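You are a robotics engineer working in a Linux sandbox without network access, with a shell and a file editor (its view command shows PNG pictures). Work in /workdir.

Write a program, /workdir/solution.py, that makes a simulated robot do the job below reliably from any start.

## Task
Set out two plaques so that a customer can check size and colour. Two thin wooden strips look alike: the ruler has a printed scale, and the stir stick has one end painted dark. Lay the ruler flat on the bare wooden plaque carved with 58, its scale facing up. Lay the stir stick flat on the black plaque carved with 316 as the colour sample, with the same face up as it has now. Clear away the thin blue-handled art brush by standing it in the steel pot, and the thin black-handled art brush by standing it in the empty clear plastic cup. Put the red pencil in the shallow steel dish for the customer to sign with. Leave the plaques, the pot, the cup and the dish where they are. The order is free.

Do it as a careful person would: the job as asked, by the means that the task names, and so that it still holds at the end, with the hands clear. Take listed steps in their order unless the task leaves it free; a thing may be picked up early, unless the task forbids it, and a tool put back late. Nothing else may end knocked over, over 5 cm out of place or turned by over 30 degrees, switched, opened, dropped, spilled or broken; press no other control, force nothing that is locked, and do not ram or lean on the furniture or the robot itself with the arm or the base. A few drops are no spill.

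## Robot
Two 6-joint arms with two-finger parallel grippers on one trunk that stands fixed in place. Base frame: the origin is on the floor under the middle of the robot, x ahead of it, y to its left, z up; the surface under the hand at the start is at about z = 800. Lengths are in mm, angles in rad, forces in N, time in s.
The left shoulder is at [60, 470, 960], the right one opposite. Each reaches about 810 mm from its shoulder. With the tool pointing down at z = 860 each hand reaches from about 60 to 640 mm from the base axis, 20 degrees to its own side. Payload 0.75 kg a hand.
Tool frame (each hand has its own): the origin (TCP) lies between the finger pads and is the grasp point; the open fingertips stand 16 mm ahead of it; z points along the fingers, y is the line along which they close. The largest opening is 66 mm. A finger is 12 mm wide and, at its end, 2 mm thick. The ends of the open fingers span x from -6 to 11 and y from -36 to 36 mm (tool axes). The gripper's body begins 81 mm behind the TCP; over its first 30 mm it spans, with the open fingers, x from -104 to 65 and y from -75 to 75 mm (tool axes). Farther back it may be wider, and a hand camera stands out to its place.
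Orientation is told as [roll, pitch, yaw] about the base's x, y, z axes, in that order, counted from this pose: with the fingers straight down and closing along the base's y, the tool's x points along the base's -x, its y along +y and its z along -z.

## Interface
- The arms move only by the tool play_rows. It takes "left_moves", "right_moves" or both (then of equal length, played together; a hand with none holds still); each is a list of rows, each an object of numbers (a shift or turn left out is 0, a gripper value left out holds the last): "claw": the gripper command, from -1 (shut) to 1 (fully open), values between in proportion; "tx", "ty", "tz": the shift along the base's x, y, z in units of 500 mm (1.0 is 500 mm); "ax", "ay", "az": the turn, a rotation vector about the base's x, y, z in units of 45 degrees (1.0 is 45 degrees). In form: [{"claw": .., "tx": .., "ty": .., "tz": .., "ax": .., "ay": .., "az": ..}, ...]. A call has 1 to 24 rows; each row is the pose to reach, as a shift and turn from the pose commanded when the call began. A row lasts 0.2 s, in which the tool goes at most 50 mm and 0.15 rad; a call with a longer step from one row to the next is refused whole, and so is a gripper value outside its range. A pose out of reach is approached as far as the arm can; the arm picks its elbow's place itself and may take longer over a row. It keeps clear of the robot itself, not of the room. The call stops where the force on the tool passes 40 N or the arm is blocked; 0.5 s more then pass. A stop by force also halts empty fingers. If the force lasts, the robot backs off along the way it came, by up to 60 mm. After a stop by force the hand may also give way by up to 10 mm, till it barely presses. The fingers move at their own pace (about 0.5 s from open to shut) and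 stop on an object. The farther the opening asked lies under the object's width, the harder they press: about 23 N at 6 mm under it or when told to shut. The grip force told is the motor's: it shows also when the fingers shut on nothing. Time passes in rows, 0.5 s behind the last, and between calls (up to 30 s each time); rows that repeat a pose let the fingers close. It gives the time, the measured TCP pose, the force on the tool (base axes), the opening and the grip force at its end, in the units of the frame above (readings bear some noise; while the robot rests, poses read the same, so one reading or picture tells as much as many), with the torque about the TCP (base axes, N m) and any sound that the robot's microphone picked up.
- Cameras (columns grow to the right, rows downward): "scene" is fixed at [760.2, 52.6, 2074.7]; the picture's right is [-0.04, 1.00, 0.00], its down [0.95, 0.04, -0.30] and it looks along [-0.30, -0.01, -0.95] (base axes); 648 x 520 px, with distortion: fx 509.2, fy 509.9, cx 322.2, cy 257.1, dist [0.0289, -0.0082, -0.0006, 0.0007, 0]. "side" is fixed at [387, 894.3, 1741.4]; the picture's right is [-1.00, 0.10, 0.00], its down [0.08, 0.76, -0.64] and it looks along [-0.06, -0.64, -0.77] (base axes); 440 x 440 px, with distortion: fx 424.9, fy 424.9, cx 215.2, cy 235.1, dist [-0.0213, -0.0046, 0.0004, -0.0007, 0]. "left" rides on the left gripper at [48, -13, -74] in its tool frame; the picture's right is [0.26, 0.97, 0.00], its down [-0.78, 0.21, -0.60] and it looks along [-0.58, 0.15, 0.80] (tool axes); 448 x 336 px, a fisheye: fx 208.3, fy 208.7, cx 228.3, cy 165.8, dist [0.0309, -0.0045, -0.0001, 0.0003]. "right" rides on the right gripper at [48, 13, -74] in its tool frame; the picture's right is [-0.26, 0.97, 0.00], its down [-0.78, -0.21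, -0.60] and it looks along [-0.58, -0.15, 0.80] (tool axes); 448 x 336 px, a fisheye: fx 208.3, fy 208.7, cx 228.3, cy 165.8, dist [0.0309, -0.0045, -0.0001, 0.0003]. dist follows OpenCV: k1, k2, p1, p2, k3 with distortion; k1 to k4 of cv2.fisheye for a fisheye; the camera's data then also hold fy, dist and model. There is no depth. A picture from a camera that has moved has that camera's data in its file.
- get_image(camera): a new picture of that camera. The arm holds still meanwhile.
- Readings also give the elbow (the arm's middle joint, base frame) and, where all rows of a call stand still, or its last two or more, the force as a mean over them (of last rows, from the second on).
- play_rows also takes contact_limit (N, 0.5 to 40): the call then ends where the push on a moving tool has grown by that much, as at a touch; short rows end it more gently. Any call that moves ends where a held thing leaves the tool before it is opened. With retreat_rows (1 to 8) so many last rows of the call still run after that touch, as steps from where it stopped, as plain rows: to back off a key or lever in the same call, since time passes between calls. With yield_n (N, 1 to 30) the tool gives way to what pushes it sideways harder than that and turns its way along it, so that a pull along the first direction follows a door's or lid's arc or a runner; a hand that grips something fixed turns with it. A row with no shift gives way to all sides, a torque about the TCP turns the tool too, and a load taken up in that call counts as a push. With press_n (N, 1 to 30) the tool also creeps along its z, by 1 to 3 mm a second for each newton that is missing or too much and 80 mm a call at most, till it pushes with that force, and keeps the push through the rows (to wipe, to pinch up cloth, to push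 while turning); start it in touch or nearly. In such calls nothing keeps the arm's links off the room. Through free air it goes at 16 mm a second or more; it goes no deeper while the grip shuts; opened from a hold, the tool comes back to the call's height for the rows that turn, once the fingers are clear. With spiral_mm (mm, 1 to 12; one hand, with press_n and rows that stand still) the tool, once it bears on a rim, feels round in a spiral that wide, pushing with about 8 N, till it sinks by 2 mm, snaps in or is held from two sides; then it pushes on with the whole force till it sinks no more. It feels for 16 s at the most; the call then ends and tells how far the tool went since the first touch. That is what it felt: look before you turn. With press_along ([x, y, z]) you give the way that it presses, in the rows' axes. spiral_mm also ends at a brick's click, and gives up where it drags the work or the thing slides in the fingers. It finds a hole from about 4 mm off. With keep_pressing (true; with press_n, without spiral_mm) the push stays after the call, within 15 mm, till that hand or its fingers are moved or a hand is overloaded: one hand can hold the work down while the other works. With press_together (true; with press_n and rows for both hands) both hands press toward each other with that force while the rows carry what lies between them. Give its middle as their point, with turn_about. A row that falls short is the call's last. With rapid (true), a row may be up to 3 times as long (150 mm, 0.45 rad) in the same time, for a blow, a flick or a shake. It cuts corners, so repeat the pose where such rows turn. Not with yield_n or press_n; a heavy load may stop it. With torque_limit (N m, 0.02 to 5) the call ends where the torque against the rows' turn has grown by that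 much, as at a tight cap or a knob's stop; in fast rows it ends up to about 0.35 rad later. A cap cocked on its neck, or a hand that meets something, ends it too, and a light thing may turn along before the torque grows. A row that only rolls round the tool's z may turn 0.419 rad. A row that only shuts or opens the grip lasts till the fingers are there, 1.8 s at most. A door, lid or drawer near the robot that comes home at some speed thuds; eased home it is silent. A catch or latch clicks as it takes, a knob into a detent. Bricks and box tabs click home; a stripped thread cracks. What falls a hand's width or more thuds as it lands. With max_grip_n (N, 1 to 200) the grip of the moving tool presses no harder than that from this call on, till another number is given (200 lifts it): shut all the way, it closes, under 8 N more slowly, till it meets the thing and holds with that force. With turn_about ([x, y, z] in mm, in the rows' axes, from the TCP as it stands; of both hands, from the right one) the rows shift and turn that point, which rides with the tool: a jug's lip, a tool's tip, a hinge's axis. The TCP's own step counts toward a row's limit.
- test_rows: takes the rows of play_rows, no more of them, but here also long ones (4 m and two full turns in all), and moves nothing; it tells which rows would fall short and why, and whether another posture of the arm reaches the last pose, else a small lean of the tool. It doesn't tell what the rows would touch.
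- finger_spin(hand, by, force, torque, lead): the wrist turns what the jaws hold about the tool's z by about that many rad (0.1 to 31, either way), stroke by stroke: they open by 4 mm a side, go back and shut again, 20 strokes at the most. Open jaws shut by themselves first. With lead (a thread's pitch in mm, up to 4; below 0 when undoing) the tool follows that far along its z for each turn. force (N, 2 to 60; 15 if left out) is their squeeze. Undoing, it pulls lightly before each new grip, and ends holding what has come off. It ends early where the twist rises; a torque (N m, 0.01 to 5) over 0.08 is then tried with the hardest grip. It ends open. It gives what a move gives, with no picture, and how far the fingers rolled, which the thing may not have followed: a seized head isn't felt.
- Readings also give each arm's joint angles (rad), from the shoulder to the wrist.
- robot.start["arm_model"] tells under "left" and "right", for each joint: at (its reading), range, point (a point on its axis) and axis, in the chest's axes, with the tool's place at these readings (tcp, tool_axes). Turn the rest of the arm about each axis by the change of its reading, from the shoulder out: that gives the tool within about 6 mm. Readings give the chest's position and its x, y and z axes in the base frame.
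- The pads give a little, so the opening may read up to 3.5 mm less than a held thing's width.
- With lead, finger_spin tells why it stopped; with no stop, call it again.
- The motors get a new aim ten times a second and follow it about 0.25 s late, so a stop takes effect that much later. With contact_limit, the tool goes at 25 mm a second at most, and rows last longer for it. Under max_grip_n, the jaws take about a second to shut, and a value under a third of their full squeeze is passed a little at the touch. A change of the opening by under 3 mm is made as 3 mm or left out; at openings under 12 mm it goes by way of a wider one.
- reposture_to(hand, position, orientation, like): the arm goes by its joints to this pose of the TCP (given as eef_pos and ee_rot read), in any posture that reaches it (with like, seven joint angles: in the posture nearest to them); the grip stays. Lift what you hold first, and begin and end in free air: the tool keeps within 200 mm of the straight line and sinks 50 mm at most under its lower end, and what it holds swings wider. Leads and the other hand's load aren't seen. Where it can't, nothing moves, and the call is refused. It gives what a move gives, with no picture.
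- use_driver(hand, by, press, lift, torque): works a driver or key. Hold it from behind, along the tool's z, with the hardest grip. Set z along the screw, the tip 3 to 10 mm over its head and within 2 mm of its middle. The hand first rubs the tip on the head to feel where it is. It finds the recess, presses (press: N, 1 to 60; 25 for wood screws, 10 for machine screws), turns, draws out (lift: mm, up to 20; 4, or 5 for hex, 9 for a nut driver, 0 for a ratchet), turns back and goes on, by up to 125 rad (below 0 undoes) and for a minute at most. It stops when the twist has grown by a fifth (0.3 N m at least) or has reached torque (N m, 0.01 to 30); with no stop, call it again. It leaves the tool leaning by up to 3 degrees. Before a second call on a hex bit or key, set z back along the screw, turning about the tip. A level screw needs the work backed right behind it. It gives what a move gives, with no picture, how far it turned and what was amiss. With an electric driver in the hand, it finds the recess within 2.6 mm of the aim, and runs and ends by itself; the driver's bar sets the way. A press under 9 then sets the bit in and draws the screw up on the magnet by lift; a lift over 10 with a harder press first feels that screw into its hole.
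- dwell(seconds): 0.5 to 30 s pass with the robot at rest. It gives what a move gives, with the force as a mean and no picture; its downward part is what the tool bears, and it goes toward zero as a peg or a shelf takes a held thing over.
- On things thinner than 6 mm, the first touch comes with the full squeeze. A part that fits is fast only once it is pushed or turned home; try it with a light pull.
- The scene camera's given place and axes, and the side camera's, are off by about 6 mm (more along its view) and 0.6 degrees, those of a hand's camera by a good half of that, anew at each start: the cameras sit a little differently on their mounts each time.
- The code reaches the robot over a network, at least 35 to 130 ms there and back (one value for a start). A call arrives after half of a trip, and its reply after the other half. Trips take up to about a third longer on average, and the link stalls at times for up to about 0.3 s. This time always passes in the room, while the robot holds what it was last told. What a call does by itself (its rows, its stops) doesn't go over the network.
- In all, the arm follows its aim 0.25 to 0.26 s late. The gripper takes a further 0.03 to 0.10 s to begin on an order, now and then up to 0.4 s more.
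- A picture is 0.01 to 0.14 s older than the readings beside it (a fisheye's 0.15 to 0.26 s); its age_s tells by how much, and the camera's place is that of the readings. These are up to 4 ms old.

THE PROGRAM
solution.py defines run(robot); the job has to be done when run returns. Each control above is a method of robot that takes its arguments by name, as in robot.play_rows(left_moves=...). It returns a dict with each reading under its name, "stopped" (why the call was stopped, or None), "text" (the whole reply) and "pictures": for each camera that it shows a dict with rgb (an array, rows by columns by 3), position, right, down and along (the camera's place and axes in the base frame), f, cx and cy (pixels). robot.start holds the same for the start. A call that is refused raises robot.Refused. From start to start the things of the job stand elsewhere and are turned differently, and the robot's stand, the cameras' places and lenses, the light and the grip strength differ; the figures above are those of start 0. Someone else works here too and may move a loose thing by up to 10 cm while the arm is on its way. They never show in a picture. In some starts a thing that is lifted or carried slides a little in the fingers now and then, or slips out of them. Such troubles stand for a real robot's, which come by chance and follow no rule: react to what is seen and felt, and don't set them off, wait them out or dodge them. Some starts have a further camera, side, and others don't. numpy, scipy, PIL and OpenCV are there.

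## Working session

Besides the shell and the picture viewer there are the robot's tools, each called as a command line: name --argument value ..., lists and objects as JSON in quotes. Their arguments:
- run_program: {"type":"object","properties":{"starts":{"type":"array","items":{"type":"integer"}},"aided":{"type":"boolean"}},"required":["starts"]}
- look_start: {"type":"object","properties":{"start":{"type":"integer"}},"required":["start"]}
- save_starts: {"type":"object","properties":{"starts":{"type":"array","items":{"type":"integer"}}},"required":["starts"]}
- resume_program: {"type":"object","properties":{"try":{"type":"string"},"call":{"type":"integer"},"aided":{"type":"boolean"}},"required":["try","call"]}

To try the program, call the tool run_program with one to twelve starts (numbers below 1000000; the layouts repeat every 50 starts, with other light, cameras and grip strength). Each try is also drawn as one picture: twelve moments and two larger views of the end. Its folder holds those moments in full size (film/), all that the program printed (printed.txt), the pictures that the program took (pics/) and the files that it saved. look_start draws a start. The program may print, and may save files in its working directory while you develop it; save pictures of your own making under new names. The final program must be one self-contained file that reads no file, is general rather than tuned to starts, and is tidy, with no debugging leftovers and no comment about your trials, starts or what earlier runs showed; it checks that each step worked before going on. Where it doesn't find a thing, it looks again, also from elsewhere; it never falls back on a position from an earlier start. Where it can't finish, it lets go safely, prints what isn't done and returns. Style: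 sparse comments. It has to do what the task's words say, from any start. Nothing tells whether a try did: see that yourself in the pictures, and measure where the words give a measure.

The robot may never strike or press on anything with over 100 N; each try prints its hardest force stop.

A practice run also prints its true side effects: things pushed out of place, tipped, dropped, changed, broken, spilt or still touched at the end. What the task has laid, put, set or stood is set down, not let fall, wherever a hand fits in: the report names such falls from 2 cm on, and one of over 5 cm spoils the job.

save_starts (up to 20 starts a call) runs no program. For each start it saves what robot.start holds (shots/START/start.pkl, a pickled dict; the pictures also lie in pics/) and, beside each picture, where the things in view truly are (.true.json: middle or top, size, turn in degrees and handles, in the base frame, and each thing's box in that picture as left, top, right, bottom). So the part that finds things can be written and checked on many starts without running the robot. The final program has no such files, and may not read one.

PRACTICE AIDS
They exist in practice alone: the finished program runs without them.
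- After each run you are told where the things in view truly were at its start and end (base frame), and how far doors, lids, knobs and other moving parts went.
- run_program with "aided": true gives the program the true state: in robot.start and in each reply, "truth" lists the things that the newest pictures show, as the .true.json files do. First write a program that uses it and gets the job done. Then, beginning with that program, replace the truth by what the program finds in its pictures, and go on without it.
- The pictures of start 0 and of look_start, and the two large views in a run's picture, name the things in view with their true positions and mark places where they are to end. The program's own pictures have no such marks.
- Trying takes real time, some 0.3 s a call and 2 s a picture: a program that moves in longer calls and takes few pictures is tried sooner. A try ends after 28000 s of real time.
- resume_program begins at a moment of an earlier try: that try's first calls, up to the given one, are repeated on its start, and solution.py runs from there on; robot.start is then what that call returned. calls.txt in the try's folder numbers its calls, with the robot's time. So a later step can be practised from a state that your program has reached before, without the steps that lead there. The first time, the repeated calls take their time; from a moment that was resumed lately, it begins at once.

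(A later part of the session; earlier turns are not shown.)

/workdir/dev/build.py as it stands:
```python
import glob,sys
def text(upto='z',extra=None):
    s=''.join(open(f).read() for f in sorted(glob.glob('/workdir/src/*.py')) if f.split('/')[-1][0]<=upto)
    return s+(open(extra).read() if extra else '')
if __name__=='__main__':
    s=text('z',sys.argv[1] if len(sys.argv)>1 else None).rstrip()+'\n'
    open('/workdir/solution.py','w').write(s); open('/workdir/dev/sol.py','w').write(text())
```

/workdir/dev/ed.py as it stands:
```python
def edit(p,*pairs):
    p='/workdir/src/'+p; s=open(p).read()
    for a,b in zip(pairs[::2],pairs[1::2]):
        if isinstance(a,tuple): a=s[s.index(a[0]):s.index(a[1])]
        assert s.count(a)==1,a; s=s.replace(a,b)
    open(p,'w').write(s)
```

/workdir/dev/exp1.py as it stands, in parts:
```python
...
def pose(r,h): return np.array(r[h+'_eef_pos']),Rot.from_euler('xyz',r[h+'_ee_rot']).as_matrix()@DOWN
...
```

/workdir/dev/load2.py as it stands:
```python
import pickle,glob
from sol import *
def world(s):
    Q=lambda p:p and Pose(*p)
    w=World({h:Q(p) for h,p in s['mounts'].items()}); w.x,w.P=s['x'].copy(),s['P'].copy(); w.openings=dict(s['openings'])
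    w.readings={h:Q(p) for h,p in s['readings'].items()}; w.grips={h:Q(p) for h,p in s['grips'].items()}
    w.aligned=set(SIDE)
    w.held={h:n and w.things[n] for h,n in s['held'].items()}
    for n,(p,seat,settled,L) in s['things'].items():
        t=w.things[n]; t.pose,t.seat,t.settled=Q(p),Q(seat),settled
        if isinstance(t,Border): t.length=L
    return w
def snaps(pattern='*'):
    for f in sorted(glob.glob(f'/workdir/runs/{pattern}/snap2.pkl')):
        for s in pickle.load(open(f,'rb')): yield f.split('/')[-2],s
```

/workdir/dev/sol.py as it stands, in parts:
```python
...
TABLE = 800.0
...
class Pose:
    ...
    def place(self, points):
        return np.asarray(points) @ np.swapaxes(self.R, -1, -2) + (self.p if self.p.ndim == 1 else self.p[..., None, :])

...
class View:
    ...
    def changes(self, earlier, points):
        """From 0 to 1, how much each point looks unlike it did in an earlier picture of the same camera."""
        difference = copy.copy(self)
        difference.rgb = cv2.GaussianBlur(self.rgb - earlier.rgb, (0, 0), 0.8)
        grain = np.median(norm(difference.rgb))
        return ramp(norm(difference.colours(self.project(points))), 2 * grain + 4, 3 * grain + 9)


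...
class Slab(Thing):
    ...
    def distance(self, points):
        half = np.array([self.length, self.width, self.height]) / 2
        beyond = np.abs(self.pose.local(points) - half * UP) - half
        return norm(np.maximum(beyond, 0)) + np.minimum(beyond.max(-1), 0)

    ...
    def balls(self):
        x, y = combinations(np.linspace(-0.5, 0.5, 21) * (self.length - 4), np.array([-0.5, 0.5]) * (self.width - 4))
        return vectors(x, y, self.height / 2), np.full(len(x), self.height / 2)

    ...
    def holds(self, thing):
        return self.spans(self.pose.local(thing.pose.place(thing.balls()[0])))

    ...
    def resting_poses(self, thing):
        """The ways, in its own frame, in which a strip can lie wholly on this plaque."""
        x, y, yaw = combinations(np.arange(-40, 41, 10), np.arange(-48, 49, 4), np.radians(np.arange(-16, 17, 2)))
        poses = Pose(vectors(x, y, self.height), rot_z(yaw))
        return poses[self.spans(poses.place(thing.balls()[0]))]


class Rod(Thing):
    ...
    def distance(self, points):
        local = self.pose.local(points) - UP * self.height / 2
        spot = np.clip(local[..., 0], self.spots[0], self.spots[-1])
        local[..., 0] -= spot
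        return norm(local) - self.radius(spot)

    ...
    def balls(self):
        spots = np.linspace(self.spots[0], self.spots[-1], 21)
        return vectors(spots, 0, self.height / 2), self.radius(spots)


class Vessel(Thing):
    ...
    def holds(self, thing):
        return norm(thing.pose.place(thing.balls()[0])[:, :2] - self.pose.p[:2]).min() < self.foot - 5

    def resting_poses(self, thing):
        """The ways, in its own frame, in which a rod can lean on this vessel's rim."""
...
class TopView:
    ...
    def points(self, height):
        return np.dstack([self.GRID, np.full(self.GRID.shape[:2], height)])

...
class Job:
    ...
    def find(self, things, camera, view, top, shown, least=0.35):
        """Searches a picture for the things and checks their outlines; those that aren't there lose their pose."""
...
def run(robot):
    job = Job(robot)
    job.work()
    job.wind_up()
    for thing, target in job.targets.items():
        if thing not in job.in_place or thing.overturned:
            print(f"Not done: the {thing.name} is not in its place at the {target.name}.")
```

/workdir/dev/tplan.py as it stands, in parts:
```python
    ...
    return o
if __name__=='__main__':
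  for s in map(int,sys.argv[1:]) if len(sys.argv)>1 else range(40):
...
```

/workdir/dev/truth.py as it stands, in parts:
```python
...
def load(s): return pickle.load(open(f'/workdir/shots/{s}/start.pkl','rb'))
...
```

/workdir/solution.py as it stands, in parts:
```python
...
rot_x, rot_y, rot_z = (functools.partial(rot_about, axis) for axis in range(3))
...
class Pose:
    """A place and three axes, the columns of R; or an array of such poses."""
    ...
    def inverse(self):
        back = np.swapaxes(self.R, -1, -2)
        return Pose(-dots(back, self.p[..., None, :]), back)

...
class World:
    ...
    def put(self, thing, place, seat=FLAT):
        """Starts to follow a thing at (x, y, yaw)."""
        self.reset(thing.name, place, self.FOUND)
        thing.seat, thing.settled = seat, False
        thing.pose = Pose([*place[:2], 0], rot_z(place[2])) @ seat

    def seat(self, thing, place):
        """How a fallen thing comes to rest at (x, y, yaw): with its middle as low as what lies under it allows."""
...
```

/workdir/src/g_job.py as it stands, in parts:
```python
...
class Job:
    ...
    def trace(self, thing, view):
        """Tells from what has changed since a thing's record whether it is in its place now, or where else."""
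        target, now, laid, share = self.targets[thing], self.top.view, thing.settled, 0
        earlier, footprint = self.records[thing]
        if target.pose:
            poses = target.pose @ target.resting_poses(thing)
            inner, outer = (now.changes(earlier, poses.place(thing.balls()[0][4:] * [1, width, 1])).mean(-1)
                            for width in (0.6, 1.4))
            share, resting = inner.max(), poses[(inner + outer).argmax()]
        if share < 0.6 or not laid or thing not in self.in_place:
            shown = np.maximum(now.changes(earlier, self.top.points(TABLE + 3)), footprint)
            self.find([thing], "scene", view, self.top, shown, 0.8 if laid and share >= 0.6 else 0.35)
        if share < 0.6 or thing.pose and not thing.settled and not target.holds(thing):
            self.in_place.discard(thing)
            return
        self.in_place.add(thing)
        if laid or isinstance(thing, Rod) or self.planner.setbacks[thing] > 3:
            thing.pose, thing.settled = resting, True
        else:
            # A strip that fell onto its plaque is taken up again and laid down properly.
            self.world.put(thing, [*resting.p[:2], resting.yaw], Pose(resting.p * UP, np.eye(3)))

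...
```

View /workdir/runs/038_start45/film.png

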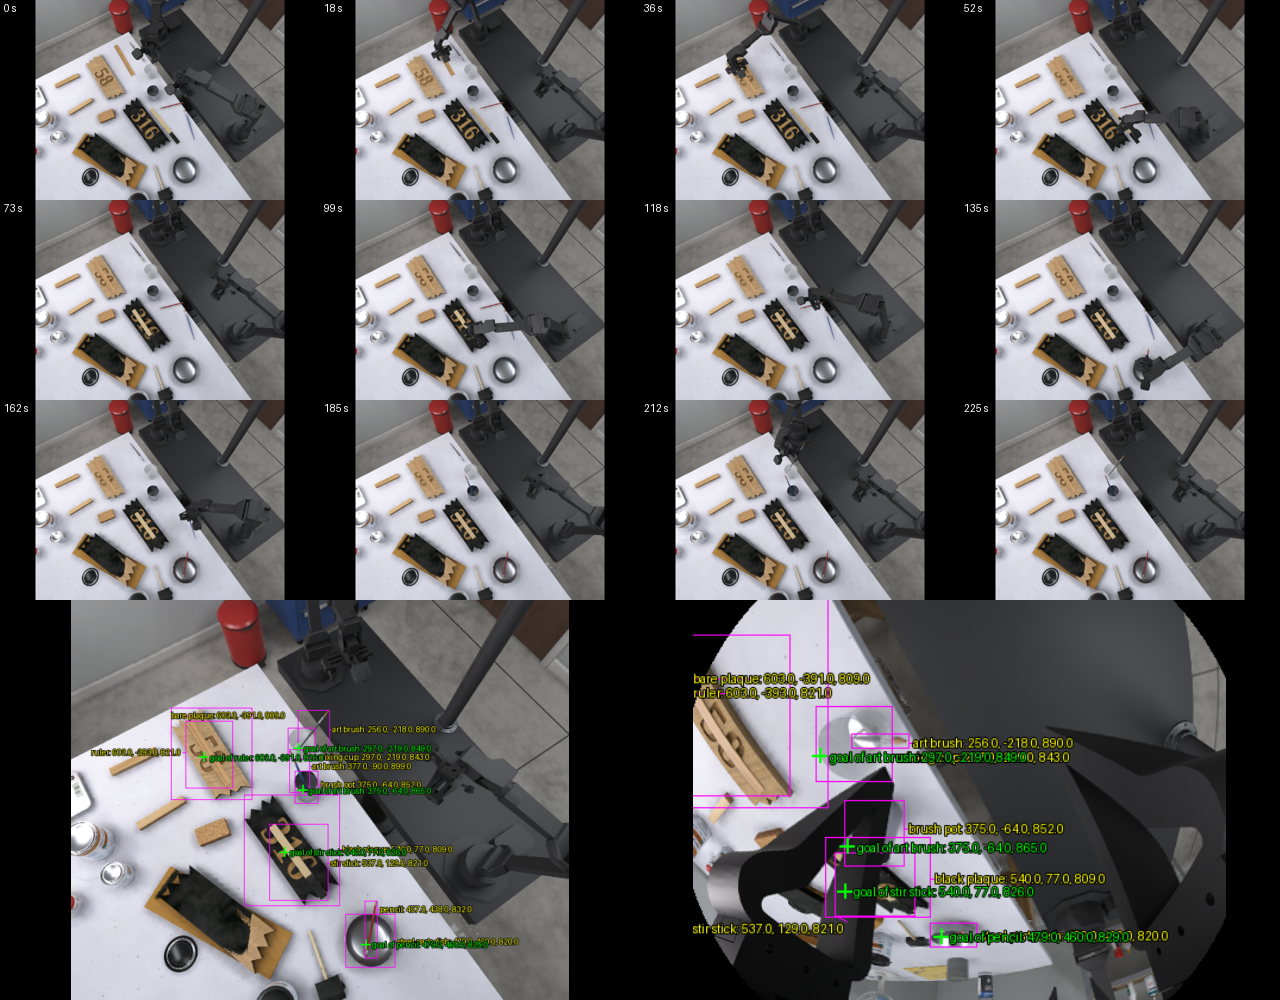

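```bash
cd /workdir; ls runs/038_start45/pics | grep png | tr '\n' ' '; ls runs/038_start45/film; cut -c1-60 runs/038_start45/calls.txt | sed -n 28,80p | tr '\n' ';'
```

```text
000_left.png 000_right.png 000_scene.png 000_side.png 004_scene.png 007_right.png 009_right.png 013_right.png 020_right.png 023_right.png 024_scene.png 031_scene.png 035_left.png 037_left.png 041_left.png 047_left.png 049_left.png 050_scene.png 056_scene.png 060_left.png 063_left.png 071_left.png 073_left.png 074_scene.png 083_scene.png 085_left.png 089_left.png 096_left.png 099_left.png 100_scene.png 103_left.png 104_scene.png 111_scene.png 113_left.png 118_left.png 124_left.png 127_left.png 128_scene.png 131_left.png 132_scene.png 140_scene.png 143_right.png 147_right.png 152_right.png 156_right.png 157_scene.png 159_right.png 160_scene.png 168_scene.png 00_0s.png
01_18s.png
02_36s.png
03_52s.png
04_73s.png
05_99s.png
06_118s.png
07_135s.png
08_162s.png
09_185s.png
10_212s.png
11_225s.png
28 48.1 s get_image;29 49.8 s play_rows;30 49.9 s get_image;31 52.1 s play_rows;32 53.3 s play_rows;33 53.4 s get_image;34 54.7 s play_rows;35 56.1 s play_rows;36 57.5 s play_rows;37 59.5 s play_rows;38 59.5 s get_image;39 61.6 s play_rows;40 61.7 s get_image;41 62.0 s get_image;42 63.7 s play_rows;43 66.1 s play_rows;44 71.6 s play_rows;45 72.5 s play_rows;46 72.6 s get_image;47 84.6 s play_rows;48 85.4 s play_rows;49 85.5 s get_image;50 87.6 s play_rows;51 88.8 s play_rows;52 88.9 s get_image;53 90.2 s play_rows;54 91.6 s play_rows;55 93.0 s play_rows;56 94.4 s play_rows;57 96.6 s play_rows;58 96.6 s get_image;59 98.2 s play_rows;60 98.2 s get_image;61 98.6 s get_image;62 100.2 s play_rows;63 101.2 s play_rows;64 102.7 s play_rows;65 105.1 s play_rows;66 110.6 s play_rows;67 111.6 s play_rows;68 111.6 s get_image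;69 115.8 s play_rows;70 115.9 s get_image;71 118.1 s play_rows;72 119.2 s play_rows;73 119.3 s get_image;74 120.6 s play_rows;75 122.0 s play_rows;76 123.3 s play_rows;77 124.7 s play_rows;78 126.7 s play_rows;79 126.8 s get_image;80 132.0 s play_rows;
```

```bash
cd /workdir; python - <<'E'
import cv2,numpy as np
d='runs/038_start45/pics/'
names=['047_left','049_left','056_scene','060_left','063_left','071_left','073_left','083_scene','168_scene']
out=[]
for n in names:
    im=cv2.imread(d+n+'.png')
    if 'scene' in n: im=im[240:420,160:400]
    im=cv2.resize(im,(448,336),interpolation=cv2.INTER_CUBIC); cv2.putText(im,n,(4,16),0,.6,(0,255,255),2); out.append(im)
cv2.imwrite('view/s45.png',np.vstack([np.hstack(out[i:i+3]) for i in (0,3,6)]))
E
```

```text
(no output)
```

View /workdir/view/s45.png

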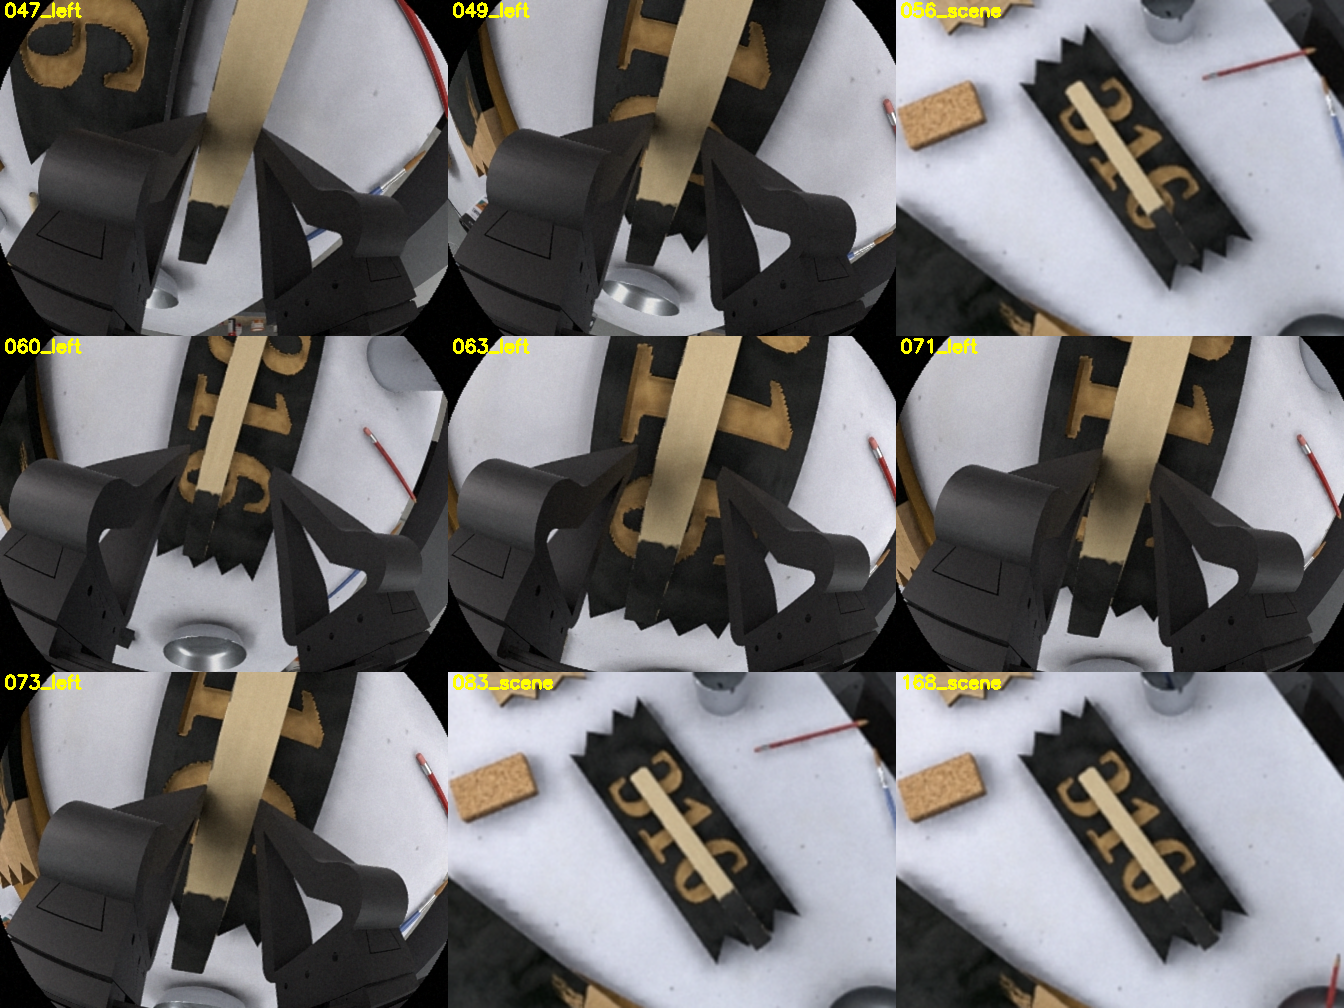

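```bash
cd /workdir/dev; cp -r ../src /tmp/src_038; cp ../solution.py /tmp/solution_038.py; cat trace.py; cat replay.py; cat onpl.py | head -50
```

```text
# ======== development tracing
import pickle, time, traceback
np.set_printoptions(linewidth=250, suppress=True, precision=1)
_LOG, _CALLS, _STATE = [], [], {}
_TN = {'pot': 'brush pot', 'cup': 'mixing cup', 'dish': 'steel parts dish', 'blue brush': 'art brush', 'black brush': 'art brush'}
def _log(*a): _LOG.append(f"[{len(_CALLS)}] " + ' '.join(map(str, a)))
class _Proxy:
    def __init__(s, r): s._r = r; s.start = r.start; s.Refused = r.Refused
    def __getattr__(s, n):
        def f(**k):
            r = getattr(s._r, n)(**k); _CALLS.append((n, k, r)); _STATE['r'] = r
            if n == 'play_rows':
                _STATE['move'] = r
                for l in r['text'].split('\n'):
                    if 'reach' in l or not l.startswith(('clock', 'left', 'right', 'chest', 'truth', 'taken', 'stops so far')) and l.strip(): _log('TEXT', l[:300])
                if 'press_n' in k:
                    h = 'left' if 'left_moves' in k else 'right'; _log(' press', r[h + '_eef_pos'], r[h + '_force'], r[h + '_opening'], r['clock'])
            return r
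        return f
def _truth(t):
    T = [x for x in _STATE.get('r', {}).get('truth', []) if x['name'] == _TN.get(t.name, t.name)]
    return min(T, key=lambda x: norm(np.array(x['centre']) - t.pose.p), default=None)
def _wrap(cls, name, after=None, before=None):
    old = getattr(cls, name)
    def new(s, *a, **k):
        if before: before(s, *a, **k)
        r = old(s, *a, **k)
        if after: after(s, r, *a, **k)
        return r
    setattr(cls, name, new)
def _b_look(w, cam, v, *a, **k): _STATE['tool'] = {h: w.tool(h) for h in SIDE}
def _a_look(w, r, cam, v, *a, **k):
    o = ''
    for h in SIDE:
        if h == cam:
            d = _STATE['tool'][h].twist_to(w.tool(h)); o += f" d{h[0]} {d[:3]}{np.degrees(d[3:])}"
        t = w.held[h]
        if t and h == cam:
            g = w.x[w.at[h, 'grip']]; o += f" grip {g[:3]}{np.degrees(g[3:])}"; x = _truth(t)
            if x: o += f" est-true {t.pose.place([0, 0, t.height / 2]) - x['centre']} tilt {np.degrees(np.arcsin(t.pose.R[2, 0])):.0f}/{x['tilt']} yaw {np.degrees(np.arctan2(t.pose.R[1, 0], t.pose.R[0, 0])):.0f}/{x['yaw']}"
    _log('look', cam, ' '.join(f"{(n if isinstance(n, str) else 'e').replace(' ', '')[:7]}:{x.found:.0f}/{x.expected:.0f}" for n, x in sorted(r.items(), key=lambda i: i[0] if isinstance(i[0], str) else i[0][0] + 'e') if x.expected), o)
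    if 'search' in _STATE and r:
        s, (off, firm) = _STATE['search']; im = cv2.resize(v.rgb.astype(np.uint8), None, fx=2, fy=2, interpolation=cv2.INTER_CUBIC)
        for u, a in zip(s.pixels, firm * (np.abs(off) < 1.6 * s.noise)): cv2.circle(im, tuple(((u + .5) * 2 - .5).round().astype(int).tolist()), 1, (0, 255, 0) if a > .3 else (255, 0, 0), -1)
        _STATE.setdefault('ims', {})[len(_CALLS)] = cv2.imencode('.jpg', im[..., ::-1])[1]
_wrap(World, 'look', _a_look, _b_look)
_wrap(World, 'align', lambda w, r, h, v: _log('ALIGN', h, h in w.aligned, w.x[w.at[h, 'mount']][:3]))
_wrap(EdgeSearch, 'nearest_edges', lambda s, r, *a: _STATE.update(search=(s, r)))
def _a_follow(a, r, poses, *x, **k):
    d = poses[-1].twist_to(a.tool); m = _STATE['move']
    _log(' move', a.hand[0], 'P' if k.get('push') else '', poses[-1].p.round(), 'err', d[:3], np.degrees(d[3:]), 'F', m[a.hand + '_force'], 'o', a.opening, 't', m['clock'])
_wrap(Arm, 'follow', _a_follow)
_wrap(Arm, 'touch', lambda a, r, p: _log(' touched', p.twist_to(a.tool)[:3]))
_wrap(Arm, 'set_opening', lambda a, r, o, *x, **k: _log(' jaws', o, '->', a.opening, _STATE['move'][a.hand + '_grip_force'], a.tool.p, _STATE['move']['text'][-90:].replace('\n', ' ') if 'ound' in _STATE['move']['text'] else ''))
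def _show(p):
    g = p.grasp
    return f"{p.thing.name}>{p.target.name} {p.hand} cost {p.cost:.0f} spot {g.place(FINGERTIP)[0]:.0f} pitch {np.degrees(np.arcsin(g.R[0, 2])):.0f} flip {int(g.R[0, 0] > 0)} goal {p.goal and p.goal.p} {p.means}"
_wrap(Job, 'pick', before=lambda j, p, *a: _log('PICK', _show(p)))
_wrap(Job, 'deliver', before=lambda j, p: _log('DELIVER', _show(p)))
_wrap(Job, 'drag', before=lambda j, p: _log('DRAG', _show(p), p.entry))
_wrap(Slab, 'shows_print', lambda t, r, *a: _log('PRINT', r))
_wrap(TopView, 'long_things', lambda t, r, *a: r and _log('FOUND', {k: np.round(v, 2).tolist() for k, v in r.items()}))
_wrap(TopView, 'vessel', lambda t, r, v, *a: _log('FOUND', v.name, np.round(r, 2).tolist()))
_wrap(View, 'changes', lambda v, r, e, p: p.shape[1] < 100 and _STATE.setdefault('shares', []).append(f"{r.mean(-1).max():.2f}"))
_wrap(World, 'seat', lambda w, r, t, p: _log('SEAT', t.name, r.p[2].round(1), np.degrees(turn_of(r.R))))
def _a_survey(j, r, *a, **k):
    o = []
    for t in j.things.values():
        x = t.pose and _truth(t)
        if x: o.append(f"{t.name[:7]}{'*' * t.settled} {(t.pose.p[:2] - x['centre'][:2]).round()}")
        elif not t.pose: o.append(t.name + ' LOST')
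    _log('SURVEY', ' '.join(o), 'shares', *_STATE.pop('shares', []))
_wrap(Job, 'survey', _a_survey)
_init = Setback.__init__
def _sb(s, *a): _init(s, *a); _log('SETBACK', *a)
Setback.__init__ = _sb
_run = run
def run(robot):
    t0 = time.process_time()
    try:
        _run(_Proxy(robot))
    except Exception:
        _log(traceback.format_exc()); print(traceback.format_exc())
    finally:
        _log('cpu', time.process_time() - t0)
        open('log.txt', 'w').write('\n'.join(_LOG) + '\n')
        pickle.dump((robot.start, _CALLS, _STATE.get('ims')), open('calls.pkl', 'wb'))
"""Runs the present program against recorded replies for as long as they fit (open loop)."""
import pickle,sys,os,subprocess
subprocess.run([sys.executable,'build.py','trace.py'])
import importlib.util
spec=importlib.util.spec_from_file_location('solution','/workdir/solution.py'); S=importlib.util.module_from_spec(spec); sys.modules['solution']=S; spec.loader.exec_module(S)
st,calls,_=pickle.load(open('/workdir/runs/'+sys.argv[1]+'/calls.pkl','rb'))
class R:
    start=st; i=0
    class Refused(Exception): pass
    def __getattr__(s,n):
        def f(**k):
            m,kk,r=calls[R.i]
            if m!=n or (n=='get_image' and kk!=k): raise KeyError(f'diverged at {R.i+1}: {n} vs {m}')
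            R.i+=1; return r
        return f
os.makedirs('/workdir/runs/replay',exist_ok=True); os.chdir('/workdir/runs/replay'); S.run(R())
from load2 import *
np.set_printoptions(linewidth=200,precision=1,suppress=True)
S={s['call']:s for r,s in snaps('017_start69')}
s=S[39]; w=world(s); now=w.true_view('scene',View(s['pic'])); earlier=View(S[22]['pic']); t=w.things['ruler']; P=w.things['bare plaque']
print('true',np.array([610,-346])-[610,-350],'plaque',P.pose.p)
poses=P.pose@P.resting_poses(t); b=t.balls()[0][4:]
sh=now.changes(earlier,poses.place(b*[1,.6,1])).mean(-1); i=sh.argmax(); print(sh[i],poses[i].p-P.pose.p,np.degrees(poses[i].yaw))
for k in (1.5,1.7):
    out=now.changes(earlier,poses.place(b*[1,k,1])).mean(-1); i=(sh-out).argmax(); print(k,sh[i],out[i],poses[i].p-P.pose.p,np.degrees(poses[i].yaw))
top=TopView(now); im=np.hstack([np.repeat(now.changes(earlier,top.points(821))[...,None],3,-1),np.clip(top.level(821)[0]/255,0,1)[...,::-1]][::-1][k][150:220,80:300] for k in range(2)) if 0 else np.vstack([np.repeat(now.changes(earlier,top.points(821))[...,None],3,-1)[150:225,80:300],np.clip(top.level(821)[0]/255,0,1)[150:225,80:300,::-1]])
cv2.imwrite('../view/h.png',cv2.resize((im*255).astype(np.uint8),None,fx=4,fy=4))
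for c in (42,47,54,57):
    s=S[c]
    for dx in (-6,-3,0,3,6):
        w=world(s); t=w.things['ruler']; P=w.things['bare plaque']; w.put(t,[P.pose.p[0]+dx,P.pose.p[1]+4,np.radians(88)],t.seat)
        r=w.look('right',View(s['pic'])); print(c,dx,f"{r['ruler'].found:.0f}/{r['ruler'].expected:.0f}",t.pose.p-P.pose.p,np.degrees(t.pose.yaw).round(1))
```

```bash
cd /workdir/runs; grep -l "slipped" 0[2-3]*/printed.txt | while read f; do d=$(dirname $f); echo "$d $(ls $d | grep -c calls.pkl) $(grep slipped $f | cut -c14-40 | tr '\n' '|')"; done
```

```text
021_start86 1  the stir stick slipped out|
021_start87 1  the stir stick slipped out|
022_start116 1  the ruler slipped out of t|
022_start119 1  the ruler slipped out of t|
022_start126 1  the stir stick slipped out|
023_start128 1  the ruler slipped out of t|
023_start131 1  the ruler slipped out of t|
026_start169 1  the stir stick slipped out|
027_start150 1  the stir stick slipped out|
031_start166 1  the ruler slipped out of t| the ruler slipped out of t|
031_start171 1  the ruler slipped out of t| the ruler slipped out of t| the stir stick slipped out|
034_start184 1  the ruler slipped out of t|
034_start185 1  the ruler slipped out of t|
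035_start200 0  the ruler slipped out of t| the stir stick slipped out|
035_start203 0  the ruler slipped out of t|
036_start215 0  the ruler slipped out of t|
036_start218 0  the stir stick slipped out|
036_start220 0  the stir stick slipped out|
036_start222 0  the ruler slipped out of t|
038_start40 0  the ruler slipped out of t|
038_start41 0  the ruler slipped out of t|
038_start42 0  the ruler slipped out of t|
038_start45 0  the stir stick slipped out|
```

```bash
cd /workdir/dev; cat > grab.py <<'E'
"""Replays traced runs and saves the job's state at each first trace of a strip that lies on its plaque."""
import pickle,sys,os,glob,copy,contextlib,io
import numpy as np
import sol as S
os.makedirs('/tmp/onpl',exist_ok=True)
class Done(Exception): pass
def one(run):
    st,calls,_=pickle.load(open(f'/workdir/runs/{run}/calls.pkl','rb'))
    if 'pictures' not in st or 'left' not in st['pictures'] or 'truth' not in st: return
    class R:
        start=st; i=0
        class Refused(Exception): pass
        def __getattr__(s,n):
            def f(**k):
                m,kk,r=calls[R.i]
                if m!=n or (n=='get_image' and kk!=k): raise Done
                R.i+=1; return r
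            return f
    got=set(); old=S.Job.trace
    def trace(j,t,view):
        T={x['name']:x for x in calls[R.i-1][2].get('truth',[])}
        if isinstance(t,S.Slab) and t.name in T and T[t.name]['centre'][2]>815 and (t.name,t.settled) not in got:
            got.add((t.name,t.settled))
            d={k:v for k,v in j.__dict__.items() if k not in('robot','arms')}
            pickle.dump((d,t.name,view,T),open(f'/tmp/onpl/{run}_{R.i}_{t.name[:4]}_{int(t.settled)}.pkl','wb'))
        old(j,t,view)
        if {('ruler',True),('stir stick',True)}<=got: raise Done
    S.Job.trace=trace
    try:
        with contextlib.redirect_stdout(io.StringIO()): S.run(R())
    except (Done,IndexError): pass
    finally: S.Job.trace=old
    print(run,R.i,got,flush=True)
for r in sys.argv[1:]: one(r)
E
export OMP_NUM_THREADS=1; df -h /tmp | tail -1
R=($(cd ../runs; ls -d 026_* 027_* 031_* 034_* 021_start8[67] 022_start1{16,19,26} 023_start1{28,31})); echo ${#R[@]}
(timeout 560 python grab.py ${R[@]:0:28} > /tmp/g1.txt 2>&1 &) ; timeout 560 python grab.py ${R[@]:28} > /tmp/g2.txt 2>&1; sleep 5; cat /tmp/g1.txt /tmp/g2.txt | cut -c1-130 | tail -60; du -sh /tmp/onpl
```

```text
/dev/vda        252G   15G   67G  19% /
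46
021_start86 72 {('stir stick', True), ('ruler', True)}
021_start87 61 {('stir stick', True), ('ruler', True)}
022_start116 167 {('stir stick', True), ('ruler', True)}
022_start119 46 set()
022_start126 79 {('stir stick', True), ('ruler', True)}
023_start128 141 {('stir stick', True)}
023_start131 69 {('stir stick', True), ('ruler', True)}
026_start151 14 set()
026_start162 14 set()
026_start169 26 set()
027_start128 56 {('stir stick', True), ('ruler', True)}
027_start138 50 {('stir stick', True), ('ruler', True)}
031_start173 62 {('stir stick', True), ('ruler', True)}
031_start174 53 {('stir stick', True), ('ruler', True)}
031_start175 55 {('stir stick', True), ('ruler', True)}
031_start176 51 {('stir stick', True), ('ruler', True)}
031_start177 58 {('stir stick', True), ('ruler', True)}
031_start178 50 {('stir stick', True), ('ruler', True)}
034_start179 54 {('stir stick', True), ('ruler', True)}
034_start180 55 {('stir stick', True), ('ruler', True)}
034_start181 52 {('stir stick', True), ('ruler', True)}
034_start182 64 {('stir stick', True), ('ruler', True)}
034_start183 51 {('stir stick', True), ('ruler', True)}
034_start184 75 {('ruler', False), ('stir stick', True), ('ruler', True)}
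034_start185 72 {('stir stick', True), ('ruler', True)}
034_start186 53 {('stir stick', True), ('ruler', True)}
034_start187 54 {('stir stick', True), ('ruler', True)}
034_start188 54 {('stir stick', True), ('ruler', True)}
034_start189 52 {('stir stick', True), ('ruler', True)}
034_start216 63 {('stir stick', True), ('ruler', True)}
954M	/tmp/onpl
```

```bash
cd /workdir/dev; sleep 60; cat > onpl2.py <<'E'
import pickle,glob,sys,numpy as np
import sol as S
from sol import *
np.set_printoptions(linewidth=200,precision=0,suppress=True)
def load(f):
    d,name,view,T=pickle.load(open(f,'rb')); j=S.Job.__new__(S.Job); j.__dict__.update(d); return j,j.things[name],view,T
def err(pose,t,tg,T):
    # position on the plaque, along and across, against the truth
    c=np.array(T[t.name]['centre'])-T[tg.name]['centre']; e=tg.pose.R.T@((pose.p-tg.pose.p)-c)
    return [e[0],e[1],(np.degrees(pose.yaw)-T[t.name]['yaw']+90)%180-90]
if __name__=='__main__':
  for f in sorted(glob.glob('/tmp/onpl/*.pkl'),key=lambda f:(f.split('_')[-2],f)):
    j,t,view,T=load(f); tg=j.targets[t]; now=j.top.view; earlier,foot=j.records[t]
    poses=tg.pose@tg.resting_poses(t)
    inner,outer=(now.changes(earlier,poses.place(t.balls()[0][4:]*[1,w,1])).mean(-1) for w in(.6,1.4))
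    r=poses[(inner+outer).argmax()]
    j.find([t],'scene',view,j.top,np.maximum(now.changes(earlier,j.top.points(TABLE+3)),foot),0.35)
    print(f[10:-4].ljust(26),f'{inner.max():.2f}',np.array(err(r,t,tg,T)),'find',t.pose and np.array(err(t.pose,t,tg,T)),t.pose and tg.holds(t))
E
export OMP_NUM_THREADS=1; pgrep -f grab.py; python onpl2.py
```

```text
13285
13287
021_start86_36_rule_1      0.99 [-6. -0.  1.] find [-1. -1.  1.] True
021_start87_25_rule_1      1.00 [ 7. -2.  1.] find [ 8. -4.  0.] True
022_start116_167_rule_1    1.00 [-1. -1.  0.] find [509. -34.  -3.] False
022_start126_35_rule_1     1.00 [-2.  0.  0.] find [ -4. -10.  -4.] True
023_start131_40_rule_1     1.00 [-6. -0.  0.] find [ 5. -1. -0.] True
027_start128_28_rule_1     1.00 [ 9.  5. -0.] find [-1. -1.  1.] True
027_start138_25_rule_1     0.97 [-23.   1.  -2.] find [-4. -2. -0.] True
027_start150_29_rule_1     0.96 [-0.  1. -1.] find [ 3. -1. -0.] True
027_start153_27_rule_1     0.93 [-17.  -0.   0.] find [  1. -14.   1.] True
027_start155_27_rule_1     0.99 [-19.  -1.  -0.] find [ 3.  6. -1.] True
027_start156_26_rule_1     0.91 [-12.  -2.   0.] find [  2. -11.  -2.] True
027_start157_33_rule_1     0.84 [-20.   2.  -1.] find [-6.  3.  1.] True
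027_start158_29_rule_1     0.98 [-17.  -0.   0.] find [ 7. -7.  3.] True
027_start159_28_rule_1     0.93 [ 8. -0.  1.] find [ 0. -1.  0.] True
031_start173_36_rule_1     0.93 [-18.  -0.   1.] find [ 5. 11. -3.] True
031_start174_27_rule_1     0.98 [-16.  -3.  -0.] find [ 3. -0.  0.] True
031_start175_27_rule_1     0.96 [-2.  4. -0.] find [ -2. -11.   4.] True
031_start176_27_rule_1     0.90 [-8. -4.  0.] find [ 9. -8.  3.] True
031_start177_31_rule_1     0.97 [-10.   2.   1.] find [-0. -4. -1.] True
031_start178_27_rule_1     0.95 [-18.   3.  -1.] find [-1.  5. -4.] True
034_start179_26_rule_1     0.95 [-17.  -2.   0.] find [ 6. -1.  0.] True
034_start180_29_rule_1     0.99 [4. 3. 0.] find [ 6.  9. -1.] True
034_start181_27_rule_1     1.00 [-9. -1.  0.] find [ -7. -17.   0.] True
034_start182_38_rule_1     0.99 [-13.   4.  -2.] find [-1.  8. -1.] True
034_start183_26_rule_1     0.93 [-12.  -1.  -0.] find [-13.  12.   3.] True
034_start184_23_rule_0     0.44 [-34. -42. -24.] find [-6. -0. -2.] False
034_start184_44_rule_1     0.99 [ 9.  3. -4.] find [-3. -0. -0.] True
034_start185_40_rule_1     0.98 [-0.  0.  2.] find [ 2. 17.  2.] True
034_start186_26_rule_1     0.86 [-17.  -1.   2.] find [  4. -12.  -2.] True
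034_start187_31_rule_1     0.88 [-19.  -2.  -1.] find [-1. 17. -0.] True
034_start188_27_rule_1     0.99 [ 9. -5.  0.] find [ 1. 16.  1.] True
034_start189_28_rule_1     0.93 [-23.   0.   2.] find [-3. -4. -2.] True
034_start216_34_rule_1     0.99 [-11.   0.  -2.] find [-2. 10. -2.] True
021_start86_72_stir_1      0.94 [-44.   0.   0.] find [3. 1. 1.] True
021_start87_61_stir_1      1.00 [-5. -2.  2.] find [ 7. -0.  0.] True
022_start116_48_stir_1     0.94 [-28.   1.  -2.] find [-9.  0.  0.] True
022_start126_79_stir_1     1.00 [-22.   1.  -1.] find [-6. -1. -1.] True
023_start128_47_stir_1     1.00 [-23.   0.  -0.] find [-5. -0.  0.] True
023_start131_69_stir_1     0.93 [-20.  -1.   0.] find [1. 0. 0.] True
027_start128_56_stir_1     1.00 [-24.  -2.   1.] find [-5. -1.  0.] True
027_start138_50_stir_1     1.00 [-5. -1. -0.] find [-2. -0. -0.] True
027_start153_52_stir_1     1.00 [-2. -1. -0.] find [ 0. -1.  0.] True
027_start155_50_stir_1     1.00 [ 2.  1. -1.] find [ 2. -0. -1.] True
027_start156_50_stir_1     0.98 [ 3. -1.  0.] find [ 5. -1. -0.] True
027_start157_60_stir_1     1.00 [-5.  2. -2.] find [ 7. -1. -1.] True
027_start158_51_stir_1     1.00 [ 5. -1.  1.] find [ 8. -0.  1.] True
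027_start159_53_stir_1     0.91 [-19.  -2.   1.] find [ 4. -0. -0.] True
031_start173_62_stir_1     1.00 [-3.  1.  0.] find [-3. -0.  0.] True
031_start174_53_stir_1     1.00 [2. 1. 0.] find [ 2. -0.  0.] True
031_start175_55_stir_1     1.00 [-1.  2. -2.] find [-2. -0. -0.] True
031_start176_51_stir_1     0.99 [-7.  1.  0.] find [ 3. -0. -0.] True
031_start177_58_stir_1     1.00 [-2. -0.  0.] find [ 0. -1.  1.] True
031_start178_50_stir_1     1.00 [-25.  -1.  -0.] find [-5. -1. -0.] True
034_start179_54_stir_1     0.94 [-3. -2. -2.] find [-1. -1.  0.] True
034_start180_55_stir_1     1.00 [-3.  1. -0.] find [-2. -1. -0.] True
034_start181_52_stir_1     0.97 [-23.   0.   2.] find [-4.  0.  1.] True
034_start182_64_stir_1     1.00 [-27.   2.  -2.] find [-2. -1. -0.] True
034_start183_51_stir_1     0.99 [-4. -2.  0.] find [-3. -1.  0.] True
034_start184_75_stir_1     1.00 [-9. -3. -2.] find [-6. -1. -0.] True
034_start185_72_stir_1     0.99 [-8.  1. -2.] find [-3. -0.  1.] True
034_start186_53_stir_1     0.88 [-52.  -1.  -0.] find [ 5. -1.  0.] True
034_start187_54_stir_1     0.97 [-7. -2. -1.] find [-6. -2. -0.] True
034_start188_54_stir_1     1.00 [-6.  0.  0.] find [-1. -1.  1.] True
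034_start189_52_stir_1     1.00 [4. 3. 2.] find [1. 0. 1.] True
034_start216_63_stir_1     0.90 [-21.   1.  -2.] find [-2.  0.  0.] True
```

```bash
cd /workdir/dev; python - <<'E'
from ed import edit
edit('g_job.py','''            # A strip that fell onto its plaque is taken up again and laid down properly.
            self.world.put(''','''            # A strip that fell onto its plaque is taken up again. The search tells best how it lies lengthwise.
            if thing.pose:
                found = resting.inverse() @ thing.pose
                resting = resting @ Pose([found.p[0], 0, 0], rot_z(np.pi * (found.R[0, 0] < 0)))
            self.world.put(''')
E
python build.py; awk 'length>120' ../solution.py; diff /tmp/solution_038.py ../solution.py
cat > onpl3.py <<'E'
from onpl2 import *
import collections
out=collections.defaultdict(list)
for f in sorted(glob.glob('/tmp/onpl/*_1.pkl')):
    j,t,view,T=load(f); tg=j.targets[t]; before=t.pose.yaw
    t.settled=False; j.planner.setbacks.clear(); j.trace(t,view)
    e=np.array(err(t.pose,t,tg,T)); same=np.cos(t.pose.yaw-before)>0
    out[t.name].append(e)
    if abs(e[0])>10 or abs(e[1])>5 or (not same and t.name!='ruler') or t not in j.in_place: print(f[10:],e,same,t in j.in_place,t.seat.p)
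for k,v in out.items(): print(k,len(v),np.median(np.abs(v),0),np.percentile(np.abs(v),95,axis=0))
E
export OMP_NUM_THREADS=1; pgrep -f grab.py; python onpl3.py
```

```text
1583c1583,1586
<             # A strip that fell onto its plaque is taken up again and laid down properly.
---
>             # A strip that fell onto its plaque is taken up again. The search tells best how it lies lengthwise.
>             if thing.pose:
>                 found = resting.inverse() @ thing.pose
>                 resting = resting @ Pose([found.p[0], 0, 0], rot_z(np.pi * (found.R[0, 0] < 0)))
13285
13287
022_start116_167_rule_1.pkl [509. -34.  -3.] True False [  0.   0. 823.]
027_start161_26_rule_1.pkl [-13.  -2.   0.] True True [  0.  -0. 819.]
034_start183_26_rule_1.pkl [-13.  -1.  -0.] True True [  0.  -0. 819.]
ruler 37 [3. 1. 1.] [13.  5.  3.]
stir stick 37 [3. 1. 0.] [7. 2. 2.]
```

```bash
cd /workdir/dev; export OMP_NUM_THREADS=1; python - <<'E'
from onpl2 import *
j,t,view,T=load('/tmp/onpl/022_start116_167_rule_1.pkl')
t.settled=False; j.planner.setbacks.clear(); j.trace(t,view)
print('taken for the ruler',t.pose.p,'| true stir stick',T['stir stick']['centre'],'true ruler',T['ruler']['centre'])
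E
python - <<'E'
from ed import edit
edit('g_job.py','''            shown = np.maximum(now.changes(earlier, self.top.points(TABLE + 3)), footprint)
''','''            shown = np.maximum(now.changes(earlier, self.top.points(TABLE + 3)), footprint)
            for done in self.targets:
                if done.settled and done is not thing:
                    shown *= done.distance(self.top.points(done.pose.p[2])) > 12
''')
E
python build.py; pgrep -f grab.py; python onpl3.py
```

```text
taken for the ruler [522. 132. 823.] | true stir stick [511.0, 118.0, 821.0] true ruler [513.0, -383.0, 821.0]
027_start161_26_rule_1.pkl [-13.  -2.   0.] True True [  0.  -0. 819.]
031_start168_27_rule_1.pkl [-4.  6. -1.] True True [  0.  -0. 819.]
031_start172_41_rule_1.pkl [12.  0.  0.] True True [  0.  -0. 819.]
034_start183_26_rule_1.pkl [-13.  -1.  -0.] True True [  0.  -0. 819.]
ruler 39 [3. 1. 1.] [12.  5.  3.]
stir stick 40 [3. 1. 0.] [7. 2. 2.]
```

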